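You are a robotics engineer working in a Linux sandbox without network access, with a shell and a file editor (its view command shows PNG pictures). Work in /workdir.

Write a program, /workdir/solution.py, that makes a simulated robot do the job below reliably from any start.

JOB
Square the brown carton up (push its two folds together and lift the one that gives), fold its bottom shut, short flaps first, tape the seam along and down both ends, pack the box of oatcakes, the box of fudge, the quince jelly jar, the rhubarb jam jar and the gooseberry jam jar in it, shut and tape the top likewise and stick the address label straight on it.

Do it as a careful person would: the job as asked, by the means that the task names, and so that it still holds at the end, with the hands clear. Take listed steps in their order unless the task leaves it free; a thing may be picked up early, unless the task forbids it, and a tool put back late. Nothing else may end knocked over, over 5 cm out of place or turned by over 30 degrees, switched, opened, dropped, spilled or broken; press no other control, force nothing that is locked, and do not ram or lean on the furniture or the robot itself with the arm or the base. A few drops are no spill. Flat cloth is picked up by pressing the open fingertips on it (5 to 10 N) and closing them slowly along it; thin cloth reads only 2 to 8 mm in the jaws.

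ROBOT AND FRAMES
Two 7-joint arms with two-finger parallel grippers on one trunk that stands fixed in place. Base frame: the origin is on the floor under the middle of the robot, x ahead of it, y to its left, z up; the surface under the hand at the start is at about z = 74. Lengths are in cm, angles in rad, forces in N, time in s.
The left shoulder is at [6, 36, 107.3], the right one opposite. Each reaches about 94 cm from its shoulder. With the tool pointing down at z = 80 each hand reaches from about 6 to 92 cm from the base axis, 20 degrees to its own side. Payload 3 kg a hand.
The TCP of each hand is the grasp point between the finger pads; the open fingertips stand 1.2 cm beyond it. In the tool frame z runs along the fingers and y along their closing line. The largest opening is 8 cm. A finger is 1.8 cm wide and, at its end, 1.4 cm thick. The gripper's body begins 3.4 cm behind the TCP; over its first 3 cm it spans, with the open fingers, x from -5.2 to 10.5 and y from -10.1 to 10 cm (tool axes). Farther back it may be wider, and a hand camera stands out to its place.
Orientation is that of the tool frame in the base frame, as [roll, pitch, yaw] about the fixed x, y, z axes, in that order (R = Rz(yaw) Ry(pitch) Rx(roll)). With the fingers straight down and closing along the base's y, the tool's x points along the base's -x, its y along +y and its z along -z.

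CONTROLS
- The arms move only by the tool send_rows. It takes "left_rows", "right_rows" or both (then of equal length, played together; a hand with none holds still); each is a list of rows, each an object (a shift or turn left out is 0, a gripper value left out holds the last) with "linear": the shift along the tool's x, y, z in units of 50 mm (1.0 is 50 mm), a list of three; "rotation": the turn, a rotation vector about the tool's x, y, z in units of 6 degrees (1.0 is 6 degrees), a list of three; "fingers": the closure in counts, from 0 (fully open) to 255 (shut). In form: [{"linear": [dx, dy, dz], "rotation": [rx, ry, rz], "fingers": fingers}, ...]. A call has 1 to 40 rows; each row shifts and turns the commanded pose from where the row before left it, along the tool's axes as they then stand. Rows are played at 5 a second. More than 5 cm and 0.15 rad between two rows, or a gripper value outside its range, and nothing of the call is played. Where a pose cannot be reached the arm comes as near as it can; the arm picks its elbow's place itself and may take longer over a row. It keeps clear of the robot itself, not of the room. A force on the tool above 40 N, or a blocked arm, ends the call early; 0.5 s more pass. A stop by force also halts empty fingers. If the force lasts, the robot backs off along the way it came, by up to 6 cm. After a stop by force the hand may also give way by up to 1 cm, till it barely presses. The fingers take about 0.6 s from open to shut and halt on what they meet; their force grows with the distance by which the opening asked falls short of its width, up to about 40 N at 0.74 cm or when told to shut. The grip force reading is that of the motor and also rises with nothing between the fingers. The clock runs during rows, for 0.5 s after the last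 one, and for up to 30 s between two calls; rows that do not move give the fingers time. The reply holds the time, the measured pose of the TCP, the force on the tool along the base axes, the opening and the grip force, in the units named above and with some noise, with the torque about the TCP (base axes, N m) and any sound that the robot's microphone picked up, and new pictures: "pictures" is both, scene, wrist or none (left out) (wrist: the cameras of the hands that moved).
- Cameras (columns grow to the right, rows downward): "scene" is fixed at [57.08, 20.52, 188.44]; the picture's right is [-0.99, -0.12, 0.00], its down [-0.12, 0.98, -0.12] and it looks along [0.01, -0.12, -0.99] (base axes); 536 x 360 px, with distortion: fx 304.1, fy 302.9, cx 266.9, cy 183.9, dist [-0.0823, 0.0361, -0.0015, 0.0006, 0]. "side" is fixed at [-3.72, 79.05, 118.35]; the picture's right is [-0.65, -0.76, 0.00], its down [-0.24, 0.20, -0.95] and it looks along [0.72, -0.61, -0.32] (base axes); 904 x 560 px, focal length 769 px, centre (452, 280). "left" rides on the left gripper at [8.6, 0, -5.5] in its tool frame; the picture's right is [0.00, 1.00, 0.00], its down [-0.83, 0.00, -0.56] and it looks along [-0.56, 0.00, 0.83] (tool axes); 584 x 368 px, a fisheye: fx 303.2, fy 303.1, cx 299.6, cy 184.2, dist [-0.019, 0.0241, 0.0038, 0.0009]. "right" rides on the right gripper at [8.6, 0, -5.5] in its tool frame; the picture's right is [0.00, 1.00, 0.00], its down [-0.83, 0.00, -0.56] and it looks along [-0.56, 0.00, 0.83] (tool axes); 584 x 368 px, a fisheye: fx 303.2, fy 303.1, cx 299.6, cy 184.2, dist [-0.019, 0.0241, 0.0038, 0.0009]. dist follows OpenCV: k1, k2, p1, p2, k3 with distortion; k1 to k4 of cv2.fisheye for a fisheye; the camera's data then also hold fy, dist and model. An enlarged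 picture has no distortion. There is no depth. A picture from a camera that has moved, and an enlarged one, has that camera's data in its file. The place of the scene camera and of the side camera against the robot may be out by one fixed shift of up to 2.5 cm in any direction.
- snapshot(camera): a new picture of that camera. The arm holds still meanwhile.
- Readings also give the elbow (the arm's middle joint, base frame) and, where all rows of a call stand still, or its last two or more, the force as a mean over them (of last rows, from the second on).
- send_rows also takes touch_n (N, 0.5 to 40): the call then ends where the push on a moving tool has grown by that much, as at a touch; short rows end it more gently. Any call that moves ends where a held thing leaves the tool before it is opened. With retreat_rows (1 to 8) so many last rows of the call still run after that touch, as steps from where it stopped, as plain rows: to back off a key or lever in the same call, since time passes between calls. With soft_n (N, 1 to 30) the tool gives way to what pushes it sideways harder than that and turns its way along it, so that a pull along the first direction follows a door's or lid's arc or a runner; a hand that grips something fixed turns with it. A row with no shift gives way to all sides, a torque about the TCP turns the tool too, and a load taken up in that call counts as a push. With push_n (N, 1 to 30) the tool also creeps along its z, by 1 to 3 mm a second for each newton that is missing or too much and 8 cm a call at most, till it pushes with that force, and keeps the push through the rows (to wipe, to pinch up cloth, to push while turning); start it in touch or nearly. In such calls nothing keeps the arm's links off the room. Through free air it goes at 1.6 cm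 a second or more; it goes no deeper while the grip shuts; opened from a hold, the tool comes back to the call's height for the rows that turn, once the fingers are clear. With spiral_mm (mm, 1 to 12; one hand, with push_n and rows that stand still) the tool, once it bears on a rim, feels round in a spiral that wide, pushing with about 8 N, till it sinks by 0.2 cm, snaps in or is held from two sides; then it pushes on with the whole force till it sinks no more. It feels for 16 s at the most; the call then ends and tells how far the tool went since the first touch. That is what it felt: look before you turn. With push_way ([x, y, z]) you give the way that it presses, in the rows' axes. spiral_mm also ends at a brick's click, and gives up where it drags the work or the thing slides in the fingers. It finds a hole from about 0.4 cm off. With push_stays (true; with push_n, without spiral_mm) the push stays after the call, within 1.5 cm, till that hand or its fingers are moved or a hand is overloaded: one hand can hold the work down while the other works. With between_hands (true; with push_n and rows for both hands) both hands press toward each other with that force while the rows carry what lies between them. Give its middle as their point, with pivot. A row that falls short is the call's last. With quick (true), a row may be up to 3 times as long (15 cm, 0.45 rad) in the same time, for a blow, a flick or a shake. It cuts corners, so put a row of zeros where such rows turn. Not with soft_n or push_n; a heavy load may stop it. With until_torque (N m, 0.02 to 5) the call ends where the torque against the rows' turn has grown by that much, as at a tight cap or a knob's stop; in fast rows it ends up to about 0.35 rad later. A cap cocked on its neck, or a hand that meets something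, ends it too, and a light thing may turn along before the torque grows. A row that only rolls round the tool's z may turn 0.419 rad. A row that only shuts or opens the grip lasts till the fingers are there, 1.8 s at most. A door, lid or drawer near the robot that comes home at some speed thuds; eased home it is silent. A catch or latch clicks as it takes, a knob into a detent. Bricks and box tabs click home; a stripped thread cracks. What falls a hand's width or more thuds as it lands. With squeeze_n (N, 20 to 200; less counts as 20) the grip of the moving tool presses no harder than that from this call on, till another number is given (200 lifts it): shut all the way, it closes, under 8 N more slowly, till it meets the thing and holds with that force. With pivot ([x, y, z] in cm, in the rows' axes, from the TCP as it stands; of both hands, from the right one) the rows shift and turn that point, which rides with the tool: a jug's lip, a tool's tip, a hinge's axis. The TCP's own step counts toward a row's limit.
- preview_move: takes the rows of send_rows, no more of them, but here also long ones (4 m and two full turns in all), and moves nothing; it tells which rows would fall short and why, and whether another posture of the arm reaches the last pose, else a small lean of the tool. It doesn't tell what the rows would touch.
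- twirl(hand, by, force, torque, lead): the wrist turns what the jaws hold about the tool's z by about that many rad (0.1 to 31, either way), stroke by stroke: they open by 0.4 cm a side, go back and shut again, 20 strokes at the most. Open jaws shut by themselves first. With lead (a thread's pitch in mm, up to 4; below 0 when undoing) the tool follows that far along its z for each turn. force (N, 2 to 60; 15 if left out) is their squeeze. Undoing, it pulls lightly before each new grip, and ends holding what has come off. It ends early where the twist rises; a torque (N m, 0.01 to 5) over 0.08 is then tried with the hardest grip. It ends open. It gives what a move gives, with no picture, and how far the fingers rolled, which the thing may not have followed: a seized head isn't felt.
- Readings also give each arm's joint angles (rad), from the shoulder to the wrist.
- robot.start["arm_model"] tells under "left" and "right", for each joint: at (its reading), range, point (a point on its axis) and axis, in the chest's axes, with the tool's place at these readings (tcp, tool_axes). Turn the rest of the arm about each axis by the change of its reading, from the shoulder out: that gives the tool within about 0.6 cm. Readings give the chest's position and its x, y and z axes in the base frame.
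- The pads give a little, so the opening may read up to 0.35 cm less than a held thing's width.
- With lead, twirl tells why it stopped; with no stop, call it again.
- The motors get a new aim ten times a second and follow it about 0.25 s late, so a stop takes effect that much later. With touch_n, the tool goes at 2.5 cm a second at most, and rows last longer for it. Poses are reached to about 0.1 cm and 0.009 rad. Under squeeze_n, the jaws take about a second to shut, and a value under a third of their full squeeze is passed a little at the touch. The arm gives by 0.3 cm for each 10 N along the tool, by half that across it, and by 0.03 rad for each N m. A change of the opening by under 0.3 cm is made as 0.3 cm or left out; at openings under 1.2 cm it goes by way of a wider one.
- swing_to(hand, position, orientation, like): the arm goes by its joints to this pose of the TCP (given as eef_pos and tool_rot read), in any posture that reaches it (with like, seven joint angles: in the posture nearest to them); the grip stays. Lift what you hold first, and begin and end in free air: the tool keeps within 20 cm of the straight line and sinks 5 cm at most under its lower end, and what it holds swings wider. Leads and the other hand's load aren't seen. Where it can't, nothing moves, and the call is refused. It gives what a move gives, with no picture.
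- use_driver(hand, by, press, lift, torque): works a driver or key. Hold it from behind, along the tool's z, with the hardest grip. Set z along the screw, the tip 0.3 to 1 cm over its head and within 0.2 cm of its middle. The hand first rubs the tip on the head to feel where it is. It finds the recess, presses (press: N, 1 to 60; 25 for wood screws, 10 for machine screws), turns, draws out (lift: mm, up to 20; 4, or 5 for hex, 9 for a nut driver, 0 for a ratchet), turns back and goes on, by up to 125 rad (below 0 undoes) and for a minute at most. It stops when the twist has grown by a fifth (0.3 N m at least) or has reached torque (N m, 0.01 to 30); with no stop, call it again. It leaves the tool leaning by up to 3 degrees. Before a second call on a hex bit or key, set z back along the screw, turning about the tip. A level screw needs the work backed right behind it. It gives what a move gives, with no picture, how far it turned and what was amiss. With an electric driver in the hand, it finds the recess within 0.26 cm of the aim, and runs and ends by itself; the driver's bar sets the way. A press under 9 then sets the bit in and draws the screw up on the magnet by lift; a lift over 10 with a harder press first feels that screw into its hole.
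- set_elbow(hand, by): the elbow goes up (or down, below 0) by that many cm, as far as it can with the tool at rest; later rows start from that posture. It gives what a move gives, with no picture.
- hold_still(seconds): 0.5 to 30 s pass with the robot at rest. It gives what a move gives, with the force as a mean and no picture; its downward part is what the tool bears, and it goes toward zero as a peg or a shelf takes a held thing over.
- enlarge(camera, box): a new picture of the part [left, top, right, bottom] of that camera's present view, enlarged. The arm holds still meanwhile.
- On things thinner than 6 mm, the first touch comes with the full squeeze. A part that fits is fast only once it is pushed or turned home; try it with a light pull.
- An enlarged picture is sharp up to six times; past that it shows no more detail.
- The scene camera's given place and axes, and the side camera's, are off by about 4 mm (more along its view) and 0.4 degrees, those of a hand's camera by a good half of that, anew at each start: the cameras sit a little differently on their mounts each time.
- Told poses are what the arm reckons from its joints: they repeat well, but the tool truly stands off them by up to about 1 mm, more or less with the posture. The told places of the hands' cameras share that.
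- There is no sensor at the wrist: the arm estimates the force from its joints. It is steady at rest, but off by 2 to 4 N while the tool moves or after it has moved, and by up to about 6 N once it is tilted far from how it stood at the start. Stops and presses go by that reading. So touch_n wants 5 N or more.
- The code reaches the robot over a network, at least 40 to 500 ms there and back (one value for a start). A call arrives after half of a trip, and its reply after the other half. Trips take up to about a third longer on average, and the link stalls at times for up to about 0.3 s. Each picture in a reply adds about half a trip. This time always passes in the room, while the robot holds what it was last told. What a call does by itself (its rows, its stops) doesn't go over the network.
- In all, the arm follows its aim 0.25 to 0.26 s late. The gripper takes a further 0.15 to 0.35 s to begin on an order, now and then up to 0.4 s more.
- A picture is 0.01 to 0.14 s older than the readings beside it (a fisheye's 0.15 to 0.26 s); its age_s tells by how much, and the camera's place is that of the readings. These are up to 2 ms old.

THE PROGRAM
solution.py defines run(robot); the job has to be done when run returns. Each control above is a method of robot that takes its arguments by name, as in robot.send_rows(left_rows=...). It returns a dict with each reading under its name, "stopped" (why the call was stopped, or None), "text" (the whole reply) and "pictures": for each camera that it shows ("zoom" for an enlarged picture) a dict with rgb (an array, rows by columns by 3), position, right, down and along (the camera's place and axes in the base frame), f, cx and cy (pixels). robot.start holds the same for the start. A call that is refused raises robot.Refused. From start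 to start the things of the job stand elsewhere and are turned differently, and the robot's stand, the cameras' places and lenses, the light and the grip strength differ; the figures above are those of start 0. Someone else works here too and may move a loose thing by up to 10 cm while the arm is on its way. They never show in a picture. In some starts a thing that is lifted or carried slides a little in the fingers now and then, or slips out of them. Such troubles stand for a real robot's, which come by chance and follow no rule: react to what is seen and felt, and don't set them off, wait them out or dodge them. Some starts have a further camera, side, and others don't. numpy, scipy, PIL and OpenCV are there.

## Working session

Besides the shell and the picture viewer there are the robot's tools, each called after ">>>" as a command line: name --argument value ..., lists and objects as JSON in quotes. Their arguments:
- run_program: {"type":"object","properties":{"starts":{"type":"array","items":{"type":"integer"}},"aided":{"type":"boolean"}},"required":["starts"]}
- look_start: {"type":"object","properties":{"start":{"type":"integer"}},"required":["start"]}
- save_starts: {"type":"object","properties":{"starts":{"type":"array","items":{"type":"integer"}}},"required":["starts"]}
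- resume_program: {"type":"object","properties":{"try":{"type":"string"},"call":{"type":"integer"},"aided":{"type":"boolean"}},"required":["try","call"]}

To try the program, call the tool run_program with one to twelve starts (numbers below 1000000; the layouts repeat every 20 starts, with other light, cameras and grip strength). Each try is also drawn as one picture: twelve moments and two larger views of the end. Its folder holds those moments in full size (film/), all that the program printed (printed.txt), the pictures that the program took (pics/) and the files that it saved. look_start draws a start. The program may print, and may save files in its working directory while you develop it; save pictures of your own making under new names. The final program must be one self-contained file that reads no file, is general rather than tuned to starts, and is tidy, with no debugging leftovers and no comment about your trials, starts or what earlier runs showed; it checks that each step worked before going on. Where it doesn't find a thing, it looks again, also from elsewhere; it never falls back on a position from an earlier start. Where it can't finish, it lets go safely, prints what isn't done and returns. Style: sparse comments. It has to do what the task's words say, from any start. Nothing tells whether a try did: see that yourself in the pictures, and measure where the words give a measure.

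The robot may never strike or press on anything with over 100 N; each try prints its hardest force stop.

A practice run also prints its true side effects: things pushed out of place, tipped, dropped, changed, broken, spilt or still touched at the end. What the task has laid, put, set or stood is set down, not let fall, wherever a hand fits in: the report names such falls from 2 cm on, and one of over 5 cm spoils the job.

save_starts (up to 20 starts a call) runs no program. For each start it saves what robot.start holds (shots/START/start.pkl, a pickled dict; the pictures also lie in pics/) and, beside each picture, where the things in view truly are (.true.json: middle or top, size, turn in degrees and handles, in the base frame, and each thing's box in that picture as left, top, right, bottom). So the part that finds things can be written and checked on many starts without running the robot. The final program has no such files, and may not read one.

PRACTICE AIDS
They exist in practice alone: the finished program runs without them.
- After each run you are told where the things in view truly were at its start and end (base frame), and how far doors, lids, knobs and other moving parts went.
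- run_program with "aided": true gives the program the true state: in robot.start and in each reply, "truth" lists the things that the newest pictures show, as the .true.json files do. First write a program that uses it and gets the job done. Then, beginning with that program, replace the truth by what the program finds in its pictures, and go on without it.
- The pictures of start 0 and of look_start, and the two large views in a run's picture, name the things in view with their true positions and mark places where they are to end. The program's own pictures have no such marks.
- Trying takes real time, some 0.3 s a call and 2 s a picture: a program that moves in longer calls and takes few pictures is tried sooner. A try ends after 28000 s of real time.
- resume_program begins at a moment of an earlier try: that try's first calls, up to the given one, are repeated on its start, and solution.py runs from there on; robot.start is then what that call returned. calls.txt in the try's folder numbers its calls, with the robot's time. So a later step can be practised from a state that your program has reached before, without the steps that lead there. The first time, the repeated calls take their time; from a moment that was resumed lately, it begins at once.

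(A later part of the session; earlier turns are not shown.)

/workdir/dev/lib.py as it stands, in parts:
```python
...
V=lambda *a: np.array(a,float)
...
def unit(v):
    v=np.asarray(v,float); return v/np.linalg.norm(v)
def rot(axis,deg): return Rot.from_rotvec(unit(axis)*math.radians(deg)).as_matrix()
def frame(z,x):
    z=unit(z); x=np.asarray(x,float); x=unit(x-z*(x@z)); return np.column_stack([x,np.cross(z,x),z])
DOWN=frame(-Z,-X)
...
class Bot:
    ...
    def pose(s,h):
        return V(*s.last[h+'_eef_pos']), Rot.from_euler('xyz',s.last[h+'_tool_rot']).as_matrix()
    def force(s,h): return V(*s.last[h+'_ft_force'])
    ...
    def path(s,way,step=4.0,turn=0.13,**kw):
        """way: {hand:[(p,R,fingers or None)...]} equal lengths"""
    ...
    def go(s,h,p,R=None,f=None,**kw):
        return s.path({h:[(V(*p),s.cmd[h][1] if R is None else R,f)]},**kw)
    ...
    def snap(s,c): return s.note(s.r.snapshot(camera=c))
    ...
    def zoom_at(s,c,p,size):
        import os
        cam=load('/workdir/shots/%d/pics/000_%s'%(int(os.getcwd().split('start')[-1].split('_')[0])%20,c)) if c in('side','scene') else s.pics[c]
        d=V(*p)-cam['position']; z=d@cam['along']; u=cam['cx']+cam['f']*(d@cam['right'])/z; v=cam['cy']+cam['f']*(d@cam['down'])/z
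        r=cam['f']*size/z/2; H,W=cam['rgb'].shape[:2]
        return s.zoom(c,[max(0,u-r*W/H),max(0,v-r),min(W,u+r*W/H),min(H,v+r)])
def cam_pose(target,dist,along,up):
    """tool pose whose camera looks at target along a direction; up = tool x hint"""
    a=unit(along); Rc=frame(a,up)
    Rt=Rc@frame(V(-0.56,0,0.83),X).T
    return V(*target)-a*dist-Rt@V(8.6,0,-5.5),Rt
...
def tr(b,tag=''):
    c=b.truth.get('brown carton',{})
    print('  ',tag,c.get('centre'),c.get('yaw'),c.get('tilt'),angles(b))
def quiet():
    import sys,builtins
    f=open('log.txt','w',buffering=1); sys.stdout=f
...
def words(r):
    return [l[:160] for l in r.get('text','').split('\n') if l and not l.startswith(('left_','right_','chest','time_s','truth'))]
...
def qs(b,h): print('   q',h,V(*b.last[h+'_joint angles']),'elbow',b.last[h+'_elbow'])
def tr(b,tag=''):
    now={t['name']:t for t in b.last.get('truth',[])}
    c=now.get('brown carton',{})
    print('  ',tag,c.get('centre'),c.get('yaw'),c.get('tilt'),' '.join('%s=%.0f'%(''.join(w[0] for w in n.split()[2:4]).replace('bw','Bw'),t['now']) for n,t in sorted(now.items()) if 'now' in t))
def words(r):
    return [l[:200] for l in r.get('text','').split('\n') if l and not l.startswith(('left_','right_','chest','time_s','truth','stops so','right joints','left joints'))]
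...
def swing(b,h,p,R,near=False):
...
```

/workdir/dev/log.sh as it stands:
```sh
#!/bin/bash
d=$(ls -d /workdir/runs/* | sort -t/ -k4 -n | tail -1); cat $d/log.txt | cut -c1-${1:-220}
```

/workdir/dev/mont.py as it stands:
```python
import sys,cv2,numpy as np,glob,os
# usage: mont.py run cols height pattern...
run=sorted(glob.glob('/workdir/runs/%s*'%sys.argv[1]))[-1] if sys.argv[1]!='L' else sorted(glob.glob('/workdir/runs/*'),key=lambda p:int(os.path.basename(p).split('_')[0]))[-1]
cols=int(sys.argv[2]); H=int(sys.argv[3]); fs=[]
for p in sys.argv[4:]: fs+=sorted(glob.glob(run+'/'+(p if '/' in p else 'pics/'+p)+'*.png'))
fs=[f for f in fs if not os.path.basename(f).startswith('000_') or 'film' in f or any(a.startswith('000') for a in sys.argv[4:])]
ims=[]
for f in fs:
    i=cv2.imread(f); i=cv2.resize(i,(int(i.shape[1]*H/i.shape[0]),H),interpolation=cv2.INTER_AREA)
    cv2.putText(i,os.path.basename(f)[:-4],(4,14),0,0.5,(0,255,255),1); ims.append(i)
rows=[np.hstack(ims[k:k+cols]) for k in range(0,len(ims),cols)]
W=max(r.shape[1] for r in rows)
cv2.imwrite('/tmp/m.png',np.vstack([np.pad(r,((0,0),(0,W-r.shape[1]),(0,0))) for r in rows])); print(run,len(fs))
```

View /tmp/m.png

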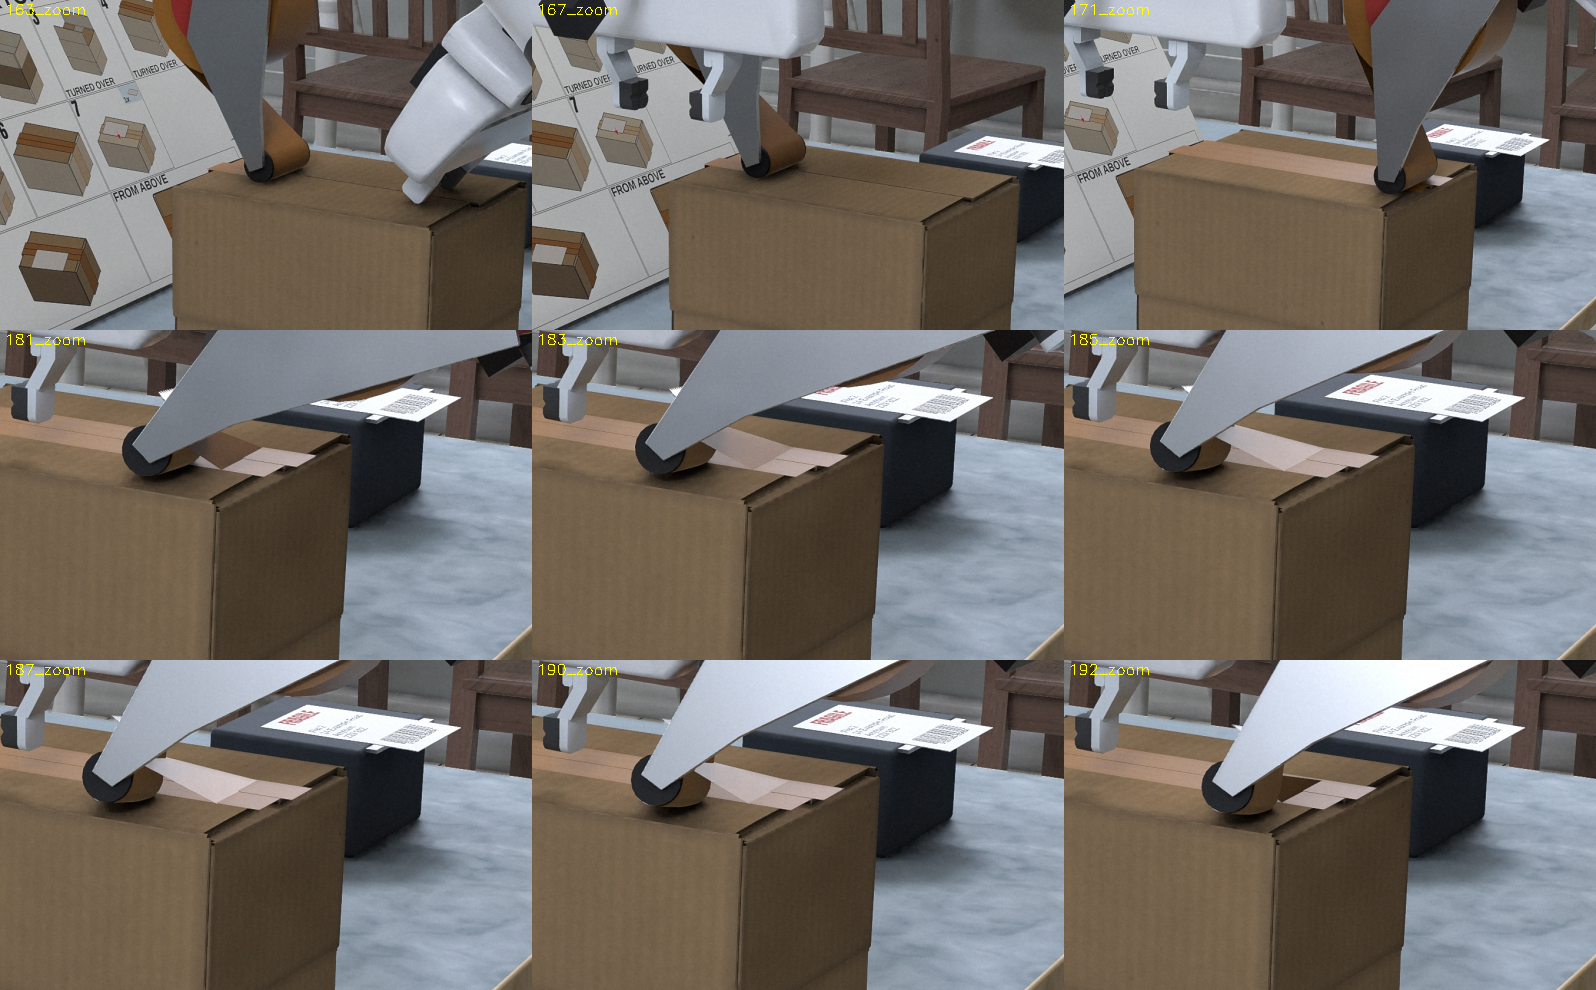

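```bash
cd /workdir; ls runs/027_start10/film; python3 dev/mont.py L 3 400 'film/03' 'film/05' 'film/07'; cat runs/027_start10/calls.txt | tail -27 | head -12
```

```text
00_157s.png
01_166s.png
02_166s.png
03_175s.png
04_185s.png
05_185s.png
06_198s.png
07_198s.png
08_209s.png
09_220s.png
10_220s.png
11_223s.png
/workdir/runs/027_start10 3
128 191.2 s enlarge
129 193.4 s send_rows
130 197.6 s swing_to
131 197.7 s enlarge
132 199.3 s send_rows
133 201.6 s send_rows
134 204.0 s send_rows
135 204.1 s enlarge
136 207.2 s send_rows
137 209.3 s send_rows
138 210.7 s send_rows
139 211.6 s send_rows
```

View /tmp/m.png

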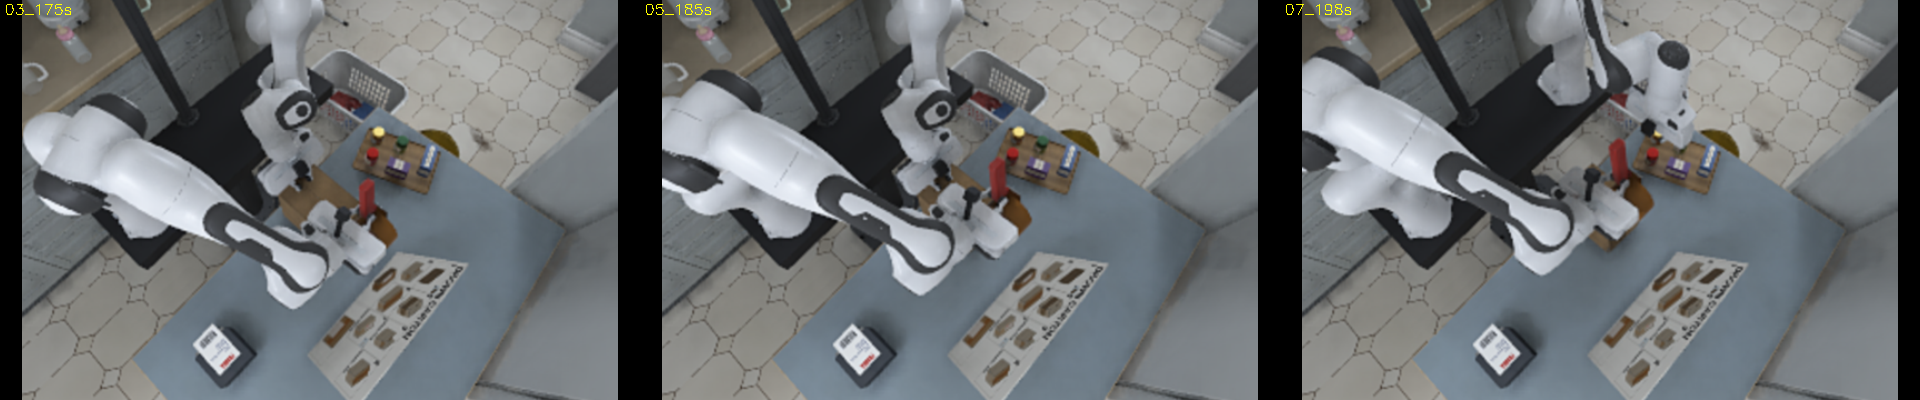

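```bash
cd /workdir; cat > solution.py <<'EOF'
import sys,os
sys.path.insert(0,'/workdir/dev')
from lib import *
def run(robot):
    quiet()
    b=Bot(robot)
    M=V(50.4,1.0,91.05); a=unit(V(1,-.055,0)); d=np.cross(Z,a)
    grip=V(-3.3,-1.6,2.9)
    roller=DOWN.T@(V(14.15,-5.1,2.9)-grip)
    def T(x,z,psi):
        Rt=rot(d,-psi)@frame(d,Z); return M+a*x+Z*z-Rt@roller,Rt
    def rep(tag): print(tag,[w for w in words(b.last) if 'hardest' not in w],'F',b.force('right'),'T',V(*b.last['right_ft_torque']),'w',b.last['right_width'],'L',b.force('left'))
    RL=rot(a,-45)@frame(-Z,d); hold=lambda z,y=6.5:(M+a*4+d*y+Z*z-RL@V(.9,0,1.2),RL,120)
    swing(b,'left',*hold(8,16)[:2],near=True)
    b.path({'left':[hold(4),hold(-.5)]},step=2); rep('held')
    for x,z,psi in ((-10,.7,35),(-12.4,.7,35),(-12.4,.2,52),(-12.4,-1.3,52),(-11.5,-1.3,52),(-11,-1.3,52),(-10.7,-1.3,52),(-10.7,-3,52),(-10.7,-4.5,52),(-10.7,-6,52)):
        b.go('right',*T(x,z,psi),step=.5); rep((x,z))
        if z in(.2,-3): b.zoom_at('side',M-a*10-Z*2,16)
    tr(b); b.zoom_at('side',M-a*10-Z*2,16)
    for x,z,psi in ((-10.9,-6,45),(-11.2,-6,39),(-11.5,-6,33),(-12,-6,25),(-12,-7,25),(-15,-7,25)):
        b.go('right',*T(x,z,psi),step=.5); rep((x,z,psi)); b.zoom_at('side',M-a*10-Z*2,16)
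    tr(b)
EOF
```

```text
(no output)
```

>>> resume_program --try "runs/027_start10" --call 134 --aided true

```text
start 10: the program ran to its end; ended at 231 s after 27 calls; force stops 0; side effects: parcel front bottom is still touched; parcel gun is still touched; picture: runs/028_start10/film.png
truly, at the start (base frame, cm): brown carton middle [50.5, -1.3, 74.2], turned -94.0 degrees; box of oatcakes middle [65.4, 41.2, 77.4], turned -73.0 degrees; brown carton inside top [46.3, -1.0, 81.3], turned -94.0 degrees; box of fudge middle [59.1, 31.9, 77.1], turned -73.0 degrees; quince jelly jar middle [46.0, 37.8, 77.5], turned -73.0 degrees; rhubarb jam jar middle [49.7, 29.5, 77.5], turned -73.0 degrees; gooseberry jam jar middle [54.6, 40.5, 77.5], turned -73.0 degrees; address label middle [55.2, -48.4, 81.5], turned -92.0 degrees; preserves tray middle [56.4, 36.4, 74.5], turned -73.0 degrees; brown carton left bottom flap middle [42.7, 2.3, 74.8], turned to 0.0 degrees (shut 90.0, open 0.0); brown carton front bottom flap middle [42.1, -0.7, 74.2], turned to 0.0 degrees (shut 90.0, open 0.0); brown carton back bottom flap middle [41.1, -14.6, 75.1], turned to 0.0 degrees (shut 90.0, open 0.0); brown carton left wall middle [50.7, 1.7, 74.8], turned to 2.0 degrees (shut 90.0, open 0.0); brown carton back wall middle [49.5, -15.2, 75.1], turned to 178.0 degrees (shut 90.0, open 0.0); brown carton right bottom flap middle [41.3, -17.7, 74.4], turned to -0.0 degrees (shut 90.0, open 0.0); brown carton left top flap middle [58.6, 1.1, 74.8], turned to 0.0 degrees (shut 90.0, open 0.0)
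truly, at the end (base frame, cm): brown carton middle [51.6, 8.1, 85.9], turned -175.0 degrees; box of oatcakes middle [65.4, 41.2, 77.4], turned -73.0 degrees; brown carton inside top [52.3, 1.0, 90.1], turned -175.0 degrees; box of fudge middle [59.1, 31.9, 77.1], turned -73.0 degrees; quince jelly jar middle [46.0, 37.8, 77.5], turned -73.0 degrees; rhubarb jam jar middle [49.7, 29.5, 77.5], turned -73.0 degrees; gooseberry jam jar middle [54.6, 40.5, 77.5], turned -73.0 degrees; address label middle [55.2, -48.4, 81.5], turned -92.0 degrees; brown carton front bottom flap middle [52.0, 4.6, 90.7], turned to 90.0 degrees (shut 90.0, open 0.0); red tape gun middle [34.1, 3.1, 99.2], turned -3.0 degrees; brown carton left bottom flap middle [58.6, 1.7, 90.3], turned to 89.7 degrees (shut 90.0, open 0.0); brown carton back bottom flap middle [52.0, -2.7, 90.7], turned to 90.0 degrees (shut 90.0, open 0.0); brown carton left wall middle [62.1, 1.8, 85.9], turned to 87.4 degrees (shut 90.0, open 0.0); brown carton right bottom flap middle [45.4, 0.2, 90.3], turned to 89.7 degrees (shut 90.0, open 0.0); brown carton front top flap middle [51.6, 8.1, 77.5], turned to 0.5 degrees (shut 90.0, open 0.0); brown carton back wall middle [52.3, -6.2, 85.9], turned to 92.6 degrees (shut 90.0, open 0.0)
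truly, parts that move: brown carton left bottom flap turns from 90 (shut) to 0 (open) degrees: 0 at the start, 0 to 89.7 on the way, 89.7 at the end; brown carton front bottom flap turns from 90 (shut) to 0 (open) degrees: 0 at the start, 0 to 90 on the way, 90 at the end; brown carton back bottom flap turns from 90 (shut) to 0 (open) degrees: 0 at the start, 0 to 90 on the way, 90 at the end; brown carton left wall turns from 90 (shut) to 0 (open) degrees: 2 at the start, 2 to 87.4 on the way, 87.4 at the end; brown carton back wall turns from 90 (shut) to 0 (open) degrees: 178 at the start, 92.6 to 178 on the way, 92.6 at the end; brown carton right bottom flap turns from 90 (shut) to 0 (open) degrees: -0 at the start, -0 to 89.7 on the way, 89.7 at the end; brown carton left top flap turns from 90 (shut) to 0 (open) degrees: 0 at the start, 0 to 0 on the way, 0 at the end; brown carton right wall turns from 90 (shut) to 0 (open) degrees: 87.3 at the start, 87.3 to 87.4 on the way, 87.4 at the end
```

```bash
cd /workdir; dev/log.sh 200; python3 dev/mont.py L 3 330 '*zoom'
```

```text
   swing left e0.000 [ 0.19  0.03 -0.02  2.29  0.99  1.   -2.1 ] got [ 0.31  0.04 -0.14  2.29  0.99  1.   -2.11] t=206.1 
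held [] F [-0.7 -1.6  2.1] T [-0.01 -0.15 -0.16] w 2.18 L [-0.2  0.6  8.2]
(-10, 0.7) [] F [ 0.1 -1.5  2.5] T [ 0.04 -0.4  -0.21] w 2.18 L [-0.2  1.   8. ]
(-12.4, 0.7) [] F [ 1.5 -0.3 -5.1] T [-0.04  0.29  0.05] w 2.18 L [-0.2  0.9  8.2]
(-12.4, 0.2) [] F [-0.1 -1.1 -4.6] T [-0.02  0.36  0.06] w 2.18 L [-0.2  0.9  7.9]
(-12.4, -1.3) [] F [-0.4 -1.3 -3.3] T [-0.11  0.42 -0.06] w 2.18 L [-0.9  1.1  8.7]
(-11.5, -1.3) [] F [-3.4 -1.5 -3.4] T [-0.44  0.57 -0.4 ] w 2.18 L [-0.4  0.7  8.3]
(-11, -1.3) ['heard: rip'] F [-6.1 -2.4 -3.4] T [-0.25  1.01 -0.24] w 2.18 L [1.6 0.3 7.9]
(-10.7, -1.3) [] F [-7.4 -0.9 -4.3] T [-0.06  1.2  -0.05] w 2.18 L [ 3.2 -0.4  7.2]
(-10.7, -3) [] F [-4.9 -0.5 -1.2] T [-0.34  1.03  0.24] w 2.18 L [ 3.5 -0.6  7. ]
(-10.7, -4.5) [] F [-6.2  0.6 -3.7] T [ 0.06  1.05 -0.16] w 2.18 L [3.2 0.  7.4]
(-10.7, -6) [] F [-5.7  1.6 -4. ] T [-0.08  0.83 -0.02] w 2.18 L [3.  0.  7.3]
    [50.9, 8.2, 85.9] -180.0 90 bb=90 Bw=93 fb=90 ft=1 lt=0 lw=87 rb=90
(-10.9, -6, 45) [] F [-4.7 -0.7 -7. ] T [ 0.12  0.84 -0.28] w 2.18 L [ 2.9 -0.1  7.6]
(-11.2, -6, 39) ['heard: snap'] F [-4.1 -0.5 -5.5] T [ 0.22  0.51 -0.35] w 2.18 L [2.8 0.3 7.2]
(-11.5, -6, 33) [] F [-6.4 -0.1 -5.1] T [ 0.26  0.48 -0.11] w 2.18 L [2.6 0.6 7.4]
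(-12, -6, 25) [] F [-9.5 -0.7  0.8] T [ 0.21  0.84 -0.15] w 2.18 L [3.7 0.7 7.2]
(-12, -7, 25) [] F [-8.  -1.5  2.4] T [0.09 0.47 0.09] w 2.18 L [3.7 0.4 7.2]
(-15, -7, 25) [] F [ 1.2 -1.7 -6. ] T [0.26 0.29 0.08] w 2.18 L [2.2 0.8 8. ]
    [51.6, 8.1, 85.9] -175.0 90 bb=90 Bw=93 fb=90 ft=0 lw=87 rb=90 rw=87
/workdir/runs/028_start10 9
```

View /tmp/m.png

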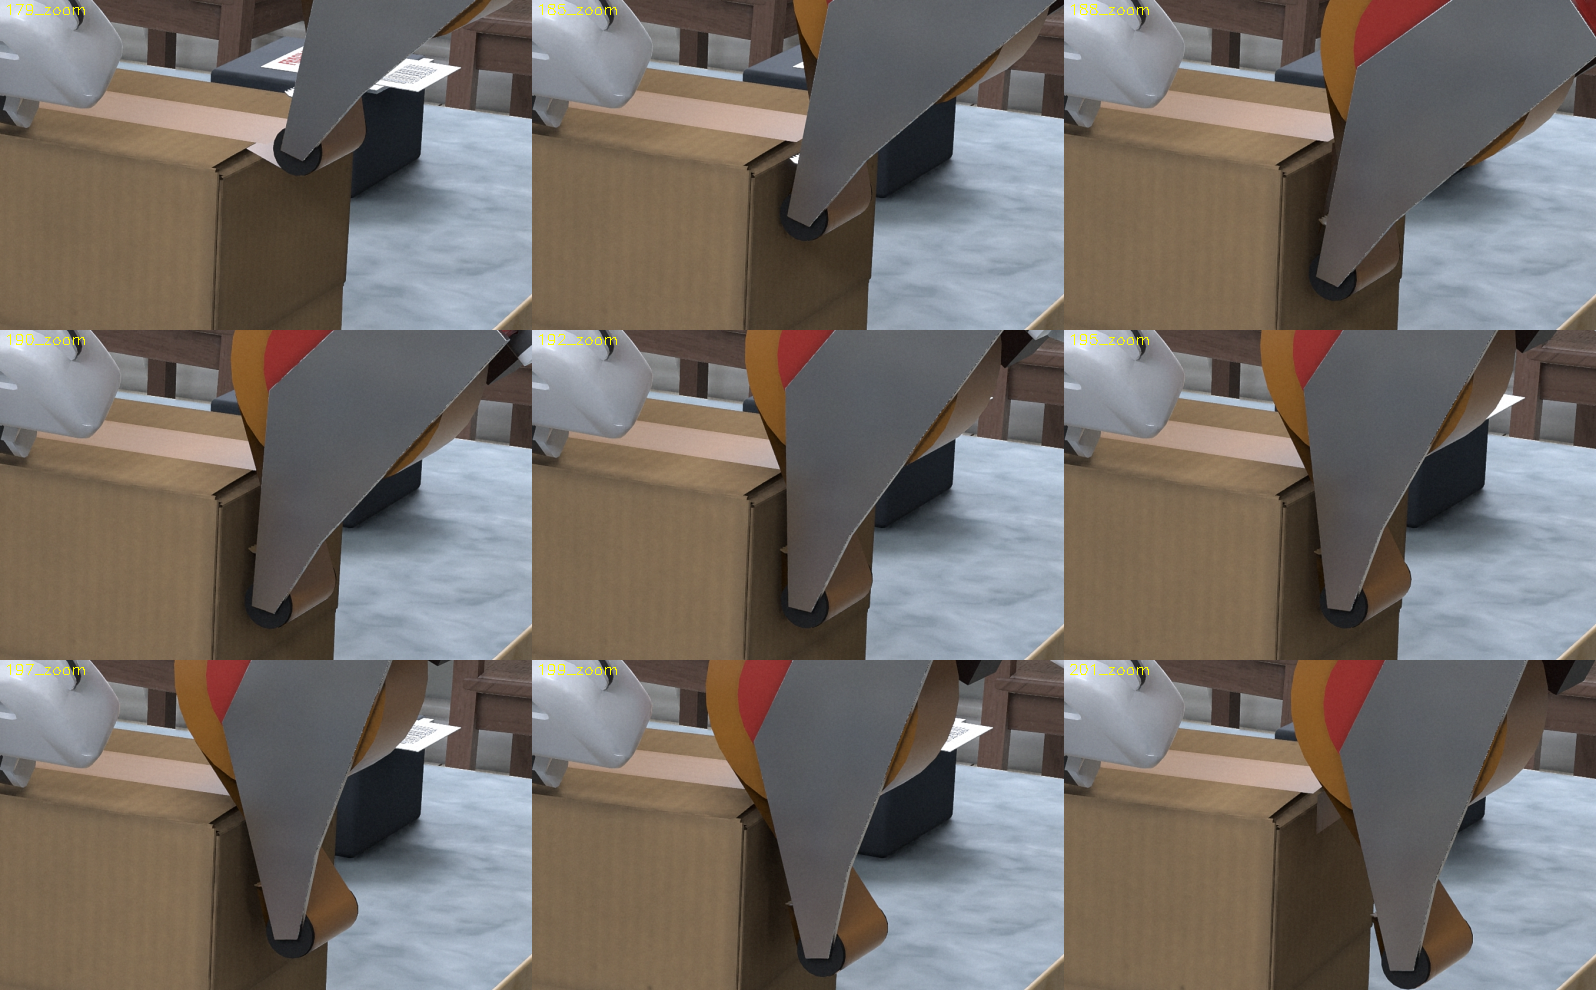

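```bash
cd /workdir; tail -1 runs/028_start10/calls.txt; cat > solution.py <<'EOF'
import sys,os
sys.path.insert(0,'/workdir/dev')
from lib import *
def run(robot):
    quiet()
    b=Bot(robot)
    M=V(52,1,91.05)
    p,R=b.pose('left'); b.go('left',p+Z*12+Y*12)
    p,R=b.pose('right'); b.path({'right':[(p-X*2+Z*3,R),(p-Y*20+Z*10+X*12,R)]})
    b.zoom_at('side',M-X*10-Z*2,12); b.zoom_at('scene',M+X*6-Z*2,20)
    swing(b,'left',*cam_pose(M,24,-Z,-X)); b.snap('left')
EOF
```

```text
161 231.0 s enlarge
```

>>> resume_program --try "runs/028_start10" --call 161 --aided true

```text
start 10: the program ran to its end; ended at 239 s after 6 calls; force stops 0; side effects: parcel gun is still touched; picture: runs/029_start10/film.png
truly, at the start (base frame, cm): brown carton middle [50.5, -1.3, 74.2], turned -94.0 degrees; box of oatcakes middle [65.4, 41.2, 77.4], turned -73.0 degrees; brown carton inside top [46.3, -1.0, 81.3], turned -94.0 degrees; box of fudge middle [59.1, 31.9, 77.1], turned -73.0 degrees; quince jelly jar middle [46.0, 37.8, 77.5], turned -73.0 degrees; rhubarb jam jar middle [49.7, 29.5, 77.5], turned -73.0 degrees; gooseberry jam jar middle [54.6, 40.5, 77.5], turned -73.0 degrees; address label middle [55.2, -48.4, 81.5], turned -92.0 degrees; preserves tray middle [56.4, 36.4, 74.5], turned -73.0 degrees; brown carton left bottom flap middle [42.7, 2.3, 74.8], turned to 0.0 degrees (shut 90.0, open 0.0); brown carton front bottom flap middle [42.1, -0.7, 74.2], turned to 0.0 degrees (shut 90.0, open 0.0); brown carton back bottom flap middle [41.1, -14.6, 75.1], turned to 0.0 degrees (shut 90.0, open 0.0); brown carton left wall middle [50.7, 1.7, 74.8], turned to 2.0 degrees (shut 90.0, open 0.0); brown carton back wall middle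 [49.5, -15.2, 75.1], turned to 178.0 degrees (shut 90.0, open 0.0); brown carton right bottom flap middle [41.3, -17.7, 74.4], turned to -0.0 degrees (shut 90.0, open 0.0); brown carton left top flap middle [58.6, 1.1, 74.8], turned to 0.0 degrees (shut 90.0, open 0.0)
truly, at the end (base frame, cm): brown carton middle [51.7, 8.1, 85.9], turned -174.0 degrees; box of oatcakes middle [65.4, 41.2, 77.4], turned -73.0 degrees; brown carton inside top [52.5, 1.0, 90.1], turned -174.0 degrees; box of fudge middle [59.1, 31.9, 77.1], turned -73.0 degrees; quince jelly jar middle [46.0, 37.8, 77.5], turned -73.0 degrees; rhubarb jam jar middle [49.7, 29.5, 77.5], turned -73.0 degrees; gooseberry jam jar middle [54.6, 40.5, 77.5], turned -73.0 degrees; address label middle [55.2, -48.4, 81.5], turned -92.0 degrees; red tape gun middle [46.2, -17.0, 109.0], turned -3.0 degrees; brown carton left bottom flap middle [58.7, 1.8, 90.3], turned to 89.7 degrees (shut 90.0, open 0.0); brown carton back bottom flap middle [52.3, -2.7, 90.7], turned to 90.0 degrees (shut 90.0, open 0.0); brown carton front bottom flap middle [52.1, 4.6, 90.7], turned to 90.0 degrees (shut 90.0, open 0.0); brown carton right bottom flap middle [45.6, 0.1, 90.3], turned to 89.7 degrees (shut 90.0, open 0.0); brown carton left wall middle [62.3, 2.1, 85.9], turned to 87.4 degrees (shut 90.0, open 0.0); brown carton back wall middle [52.6, -6.2, 85.9], turned to 92.6 degrees (shut 90.0, open 0.0); brown carton right wall middle [42.0, -0.2, 85.9], turned to 87.4 degrees (shut 90.0, open 0.0)
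truly, parts that move: brown carton left bottom flap turns from 90 (shut) to 0 (open) degrees: 0 at the start, 0 to 89.7 on the way, 89.7 at the end; brown carton front bottom flap turns from 90 (shut) to 0 (open) degrees: 0 at the start, 0 to 90 on the way, 90 at the end; brown carton back bottom flap turns from 90 (shut) to 0 (open) degrees: 0 at the start, 0 to 90 on the way, 90 at the end; brown carton left wall turns from 90 (shut) to 0 (open) degrees: 2 at the start, 2 to 87.4 on the way, 87.4 at the end; brown carton back wall turns from 90 (shut) to 0 (open) degrees: 178 at the start, 92.6 to 178 on the way, 92.6 at the end; brown carton right bottom flap turns from 90 (shut) to 0 (open) degrees: -0 at the start, -0 to 89.7 on the way, 89.7 at the end; brown carton left top flap turns from 90 (shut) to 0 (open) degrees: 0 at the start, 0 to 0 on the way, 0 at the end; brown carton right wall turns from 90 (shut) to 0 (open) degrees: 87.3 at the start, 87.3 to 87.4 on the way, 87.4 at the end
```

```bash
cd /workdir; dev/log.sh 200; python3 dev/mont.py L 2 450 '*zoom' '*left'
```

```text
   swing left e0.000 [ 0.52  0.57 -0.01  1.27  0.29  1.82  0.5 ] got [ 0.53  0.57 -0.03  1.27  0.29  1.83  0.5 ] t=239.4 
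/workdir/runs/029_start10 4
```

View /tmp/m.png

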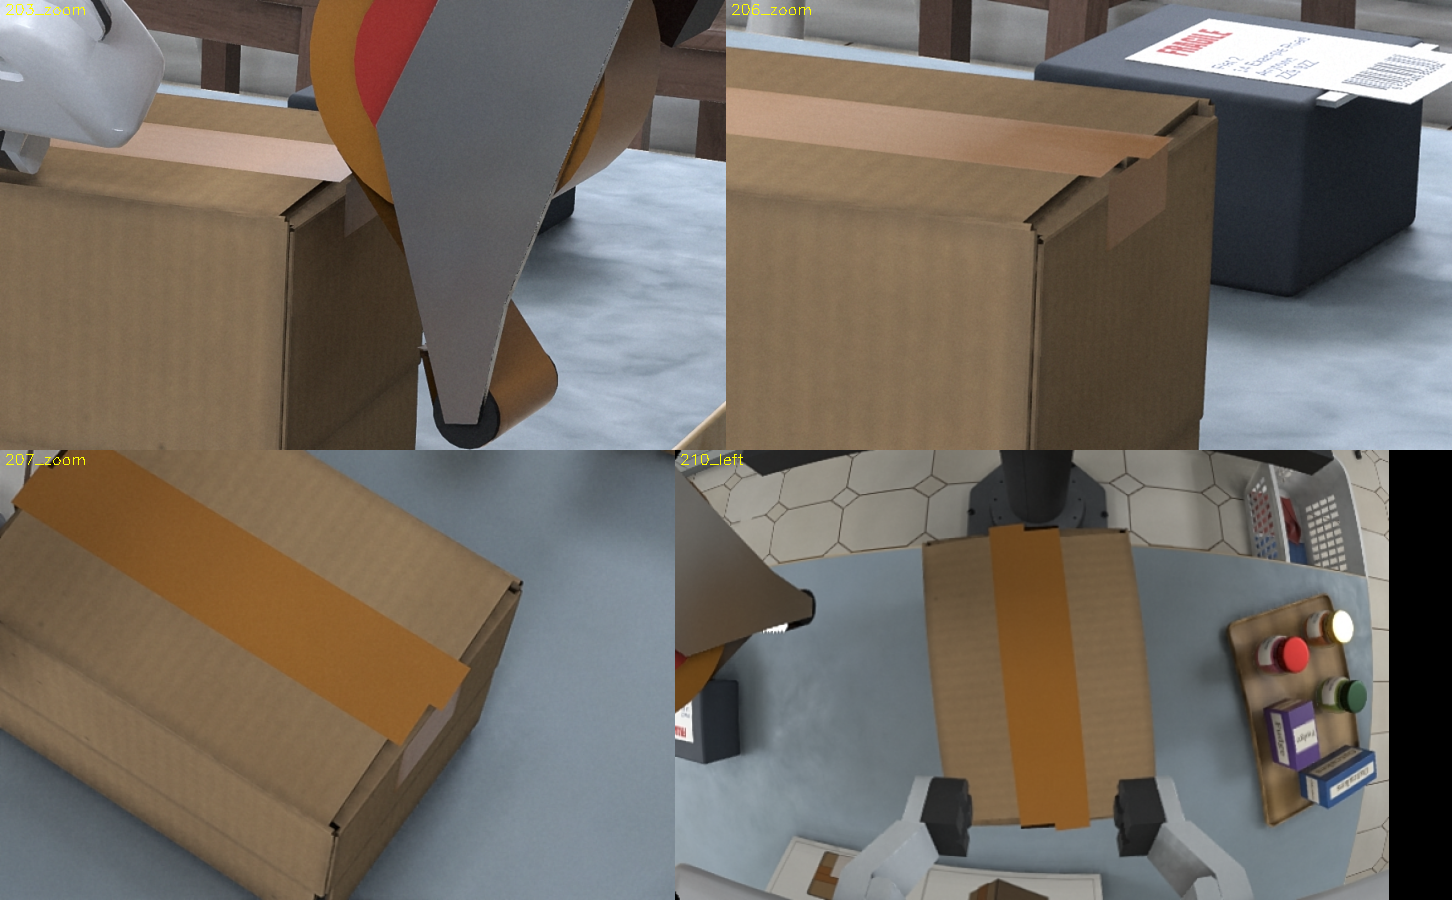

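```bash
cd /workdir; cat > solution.py <<'EOF'
import sys,os
sys.path.insert(0,'/workdir/dev')
from lib import *
def run(robot):
    quiet()
    b=Bot(robot)
    M=V(50.4,1.0,91.05); a=unit(V(1,-.055,0)); d=np.cross(Z,a)
    grip=V(-3.3,-1.6,2.9)
    roller=DOWN.T@(V(14.15,-5.1,2.9)-grip)
    def T(x,z,psi):
        Rt=rot(d,-psi)@frame(d,Z); return M+a*x+Z*z-Rt@roller-d*1.6,Rt
    def rep(tag): print(tag,[w for w in words(b.last) if 'hardest' not in w],'F',b.force('right'),'T',V(*b.last['right_ft_torque']),'w',b.last['right_width'],'L',b.force('left'))
    RL=rot(a,-45)@frame(-Z,d); hold=lambda z,y=6:(M+a*4+d*y+Z*z-RL@V(.9,0,1.2),RL,0)
    swing(b,'left',*hold(8,16)[:2],near=True)
    b.path({'left':[hold(4),hold(-.8)]},step=2); rep('held')
    P=62
    b.path({'right':[T(-9,3,35),T(-12.4,1.5,35),T(-12.4,.2,P),T(-12.4,-1.3,P)]},step=1); rep('over')
    for x,z,psi in ((-11.5,-1.3,P),(-11,-1.3,P),(-11,-2,P),(-11,-2.7,P),(-11,-3.5,P),(-11,-4.3,P),(-11,-5.1,P),(-11,-6,P),(-11,-7,P),(-11,-8,P)):
        b.go('right',*T(x,z,psi),step=.5); rep((x,z))
    tr(b); b.zoom_at('side',M-a*10-Z*4,16); qs(b,'right')
    for x,z,psi in ((-11,-8,55),(-11,-8,51),(-11,-8,47),(-11.1,-8,44),(-11.2,-8,41),(-11.4,-8,38)):
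        b.go('right',*T(x,z,psi),step=.5); rep((x,z,psi))
    b.path({'right':[T(-15,-8,45),T(-18,0,45)]}); b.zoom_at('side',M-a*10-Z*4,16)
    tr(b)
    p,R=b.pose('left'); b.go('left',p+Z*12+Y*12)
    b.zoom_at('side',V(72,-6,84),26)
EOF
```

```text
(no output)
```

>>> resume_program --try "runs/027_start10" --call 134 --aided true

```text
start 10: the program ran to its end; ended at 233 s after 24 calls; force stops 0; side effects: parcel gun is still touched; picture: runs/030_start10/film.png
truly, at the start (base frame, cm): brown carton middle [50.5, -1.3, 74.2], turned -94.0 degrees; box of oatcakes middle [65.4, 41.2, 77.4], turned -73.0 degrees; brown carton inside top [46.3, -1.0, 81.3], turned -94.0 degrees; box of fudge middle [59.1, 31.9, 77.1], turned -73.0 degrees; quince jelly jar middle [46.0, 37.8, 77.5], turned -73.0 degrees; rhubarb jam jar middle [49.7, 29.5, 77.5], turned -73.0 degrees; gooseberry jam jar middle [54.6, 40.5, 77.5], turned -73.0 degrees; address label middle [55.2, -48.4, 81.5], turned -92.0 degrees; preserves tray middle [56.4, 36.4, 74.5], turned -73.0 degrees; brown carton left bottom flap middle [42.7, 2.3, 74.8], turned to 0.0 degrees (shut 90.0, open 0.0); brown carton front bottom flap middle [42.1, -0.7, 74.2], turned to 0.0 degrees (shut 90.0, open 0.0); brown carton back bottom flap middle [41.1, -14.6, 75.1], turned to 0.0 degrees (shut 90.0, open 0.0); brown carton left wall middle [50.7, 1.7, 74.8], turned to 2.0 degrees (shut 90.0, open 0.0); brown carton back wall middle [49.5, -15.2, 75.1], turned to 178.0 degrees (shut 90.0, open 0.0); brown carton right bottom flap middle [41.3, -17.7, 74.4], turned to -0.0 degrees (shut 90.0, open 0.0); brown carton left top flap middle [58.6, 1.1, 74.8], turned to 0.0 degrees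 (shut 90.0, open 0.0)
truly, at the end (base frame, cm): brown carton middle [50.8, 8.7, 85.9], turned -180.0 degrees; box of oatcakes middle [65.4, 41.2, 77.4], turned -73.0 degrees; brown carton inside top [50.8, 1.5, 90.1], turned -180.0 degrees; box of fudge middle [59.1, 31.9, 77.1], turned -73.0 degrees; quince jelly jar middle [46.0, 37.8, 77.5], turned -73.0 degrees; rhubarb jam jar middle [49.7, 29.5, 77.5], turned -73.0 degrees; gooseberry jam jar middle [54.6, 40.5, 77.5], turned -73.0 degrees; address label middle [55.2, -48.4, 81.5], turned -92.0 degrees; red tape gun middle [26.1, 1.9, 104.9], turned -3.0 degrees; brown carton front bottom flap middle [50.8, 5.1, 90.7], turned to 90.0 degrees (shut 90.0, open 0.0); brown carton left bottom flap middle [57.1, 1.7, 90.3], turned to 89.7 degrees (shut 90.0, open 0.0); brown carton right bottom flap middle [43.9, 1.3, 90.3], turned to 89.7 degrees (shut 90.0, open 0.0); brown carton back bottom flap middle [50.2, -2.1, 90.7], turned to 90.0 degrees (shut 90.0, open 0.0); brown carton left wall middle [60.7, 1.6, 85.9], turned to 87.4 degrees (shut 90.0, open 0.0); brown carton right wall middle [40.3, 1.4, 85.9], turned to 87.4 degrees (shut 90.0, open 0.0); brown carton front top flap middle [50.8, 8.6, 77.5], turned to 1.7 degrees (shut 90.0, open 0.0)
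truly, parts that move: brown carton left bottom flap turns from 90 (shut) to 0 (open) degrees: 0 at the start, 0 to 89.7 on the way, 89.7 at the end; brown carton front bottom flap turns from 90 (shut) to 0 (open) degrees: 0 at the start, 0 to 90 on the way, 90 at the end; brown carton back bottom flap turns from 90 (shut) to 0 (open) degrees: 0 at the start, 0 to 90 on the way, 90 at the end; brown carton left wall turns from 90 (shut) to 0 (open) degrees: 2 at the start, 2 to 87.4 on the way, 87.4 at the end; brown carton back wall turns from 90 (shut) to 0 (open) degrees: 178 at the start, 92.6 to 178 on the way, 92.6 at the end; brown carton right bottom flap turns from 90 (shut) to 0 (open) degrees: -0 at the start, -0 to 89.7 on the way, 89.7 at the end; brown carton left top flap turns from 90 (shut) to 0 (open) degrees: 0 at the start, 0 to 0 on the way, 0 at the end; brown carton right wall turns from 90 (shut) to 0 (open) degrees: 87.3 at the start, 87.3 to 87.4 on the way, 87.4 at the end
```

```bash
cd /workdir; dev/log.sh 200; python3 dev/mont.py L 2 450 '*zoom'
```

```text
   swing left e0.000 [ 0.19  0.03 -0.02  2.29  0.99  1.   -2.1 ] got [ 0.31  0.03 -0.14  2.29  1.    0.99 -2.1 ] t=206.1 
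held [] F [ 0.3 -1.6  1.2] T [ 0.01 -0.15  0.03] w 2.18 L [-3.4 -0.2 15.5]
over [] F [-0.9  0.5 -3.6] T [-0.16  0.35 -0.11] w 2.18 L [-3.9  1.2 16.3]
(-11.5, -1.3) [] F [-3.4 -0.5 -5.9] T [ 0.05  0.41 -0.24] w 2.18 L [-3.2  0.5 15.4]
(-11, -1.3) ['heard: rip'] F [-8.2 -1.2 -4.7] T [-0.01  0.96 -0.45] w 2.18 L [-0.8 -0.4 14.4]
(-11, -2) ['heard: rip'] F [-3.8  0.1 -5.3] T [0.   0.84 0.03] w 2.18 L [-0.8  0.7 14.6]
(-11, -2.7) [] F [-5.8 -0.3 -4.3] T [-0.07  0.7  -0.16] w 2.18 L [ 0.1 -0.8 13.8]
(-11, -3.5) [] F [-5.8 -0.5 -3.8] T [ 0.12  0.8  -0.24] w 2.18 L [ 0.  -0.7 14. ]
(-11, -4.3) ['heard: rip'] F [-6.9  2.  -4.8] T [ 0.12  0.73 -0.24] w 2.18 L [-0.1 -0.5 14.2]
(-11, -5.1) [] F [-4.8  0.5 -2.9] T [-0.3   0.89  0.02] w 2.18 L [-0.3 -0.2 14.4]
(-11, -6) [] F [-5.5 -0.3 -3.4] T [-0.11  0.83 -0.14] w 2.18 L [-0.3 -0.2 14.7]
(-11, -7) [] F [-4.5 -0.5 -3.1] T [ 0.04  0.69 -0.28] w 2.18 L [-0.4 -0.1 14.7]
(-11, -8) [] F [-5.5 -0.3 -3. ] T [-0.11  0.85 -0.16] w 2.18 L [-0.4 -0.3 14.7]
    [50.9, 8.3, 85.9] 179.0 90 bb=90 Bw=93 fb=90 ft=1 lb=90 lw=87 rb=90
   q right [ 0.5  -0.02  0.27  2.96  2.37  1.43 -0.92] elbow [11.4, -30.61, 139.09]
(-11, -8, 55) [] F [-7.4 -0.8 -7. ] T [ 0.18  0.9  -0.32] w 2.18 L [-0.2  0.2 14.7]
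(-11, -8, 51) [] F [-5.2  0.5 -5.5] T [ 0.2   0.86 -0.31] w 2.18 L [-0.3  0.1 14.4]
(-11, -8, 47) [] F [-6.6 -0.5 -5.3] T [-0.02  0.81 -0.41] w 2.18 L [-0.2 -0.2 14.5]
(-11.1, -8, 44) [] F [-9.2  0.1 -4.6] T [ 0.08  0.65 -0.49] w 2.18 L [ 2.6 -0.4 13.2]
(-11.2, -8, 41) [] F [-13.8  -1.4  -1.9] T [ 0.11  0.72 -0.1 ] w 2.18 L [ 4.7  0.3 13.1]
(-11.4, -8, 38) [] F [-17.9  -1.4   1.8] T [ 0.05  0.73 -0.26] w 2.18 L [ 6.4  0.4 14. ]
    [51.0, 8.3, 85.9] 180.0 90 bb=90 Bw=93 fb=90 ft=2 lb=90 lw=87 rb=90
/workdir/runs/030_start10 3
```

View /tmp/m.png

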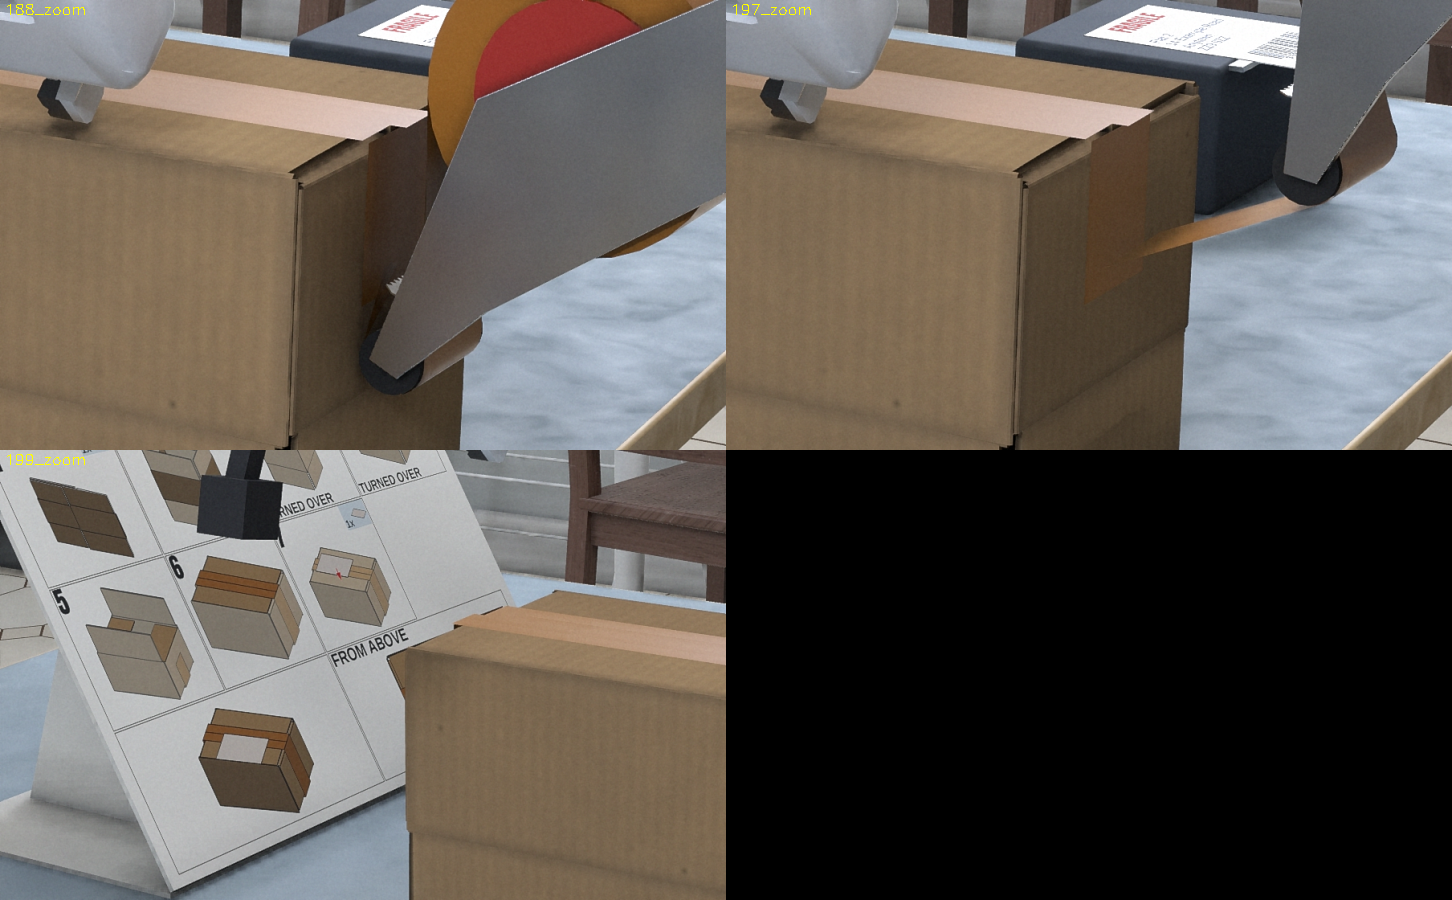

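```bash
cd /workdir; tail -24 runs/030_start10/calls.txt | head -12; cat > solution.py <<'EOF'
import sys,os
sys.path.insert(0,'/workdir/dev')
from lib import *
def run(robot):
    quiet()
    b=Bot(robot)
    M=V(50.4,1.0,91.05); a=unit(V(1,-.055,0)); d=np.cross(Z,a)
    grip=V(-3.3,-1.6,2.9)
    roller=DOWN.T@(V(14.15,-5.1,2.9)-grip)
    def T(x,z,psi):
        Rt=rot(d,-psi)@frame(d,Z); return M+a*x+Z*z-Rt@roller-d*1.6,Rt
    def rep(tag): print(tag,[w for w in words(b.last) if 'hardest' not in w],'F',b.force('right'),'T',V(*b.last['right_ft_torque']),'w',b.last['right_width'],'L',b.force('left'))
    b.cmd['right']=T(-11,-5.1,62)
    for x,z,psi in ((-11,-5.1,56),(-11,-5.1,52),(-11,-5.1,49),(-11,-5.1,46),(-11.1,-5.1,43),(-11.2,-5.1,40),(-11.35,-5.1,37),(-11.5,-5.1,34)):
        b.go('right',*T(x,z,psi),step=.5); rep((x,z,psi))
    b.path({'right':[T(-15,-5,40),T(-18,0,40)]}); b.zoom_at('side',M-a*10-Z*4,16)
    tr(b)
EOF
```

```text
135 206.1 s swing_to
136 208.4 s send_rows
137 212.9 s send_rows
138 213.8 s send_rows
139 214.6 s send_rows
140 215.6 s send_rows
141 216.5 s send_rows
142 217.5 s send_rows
143 218.4 s send_rows
144 219.4 s send_rows
145 220.3 s send_rows
146 221.3 s send_rows
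```

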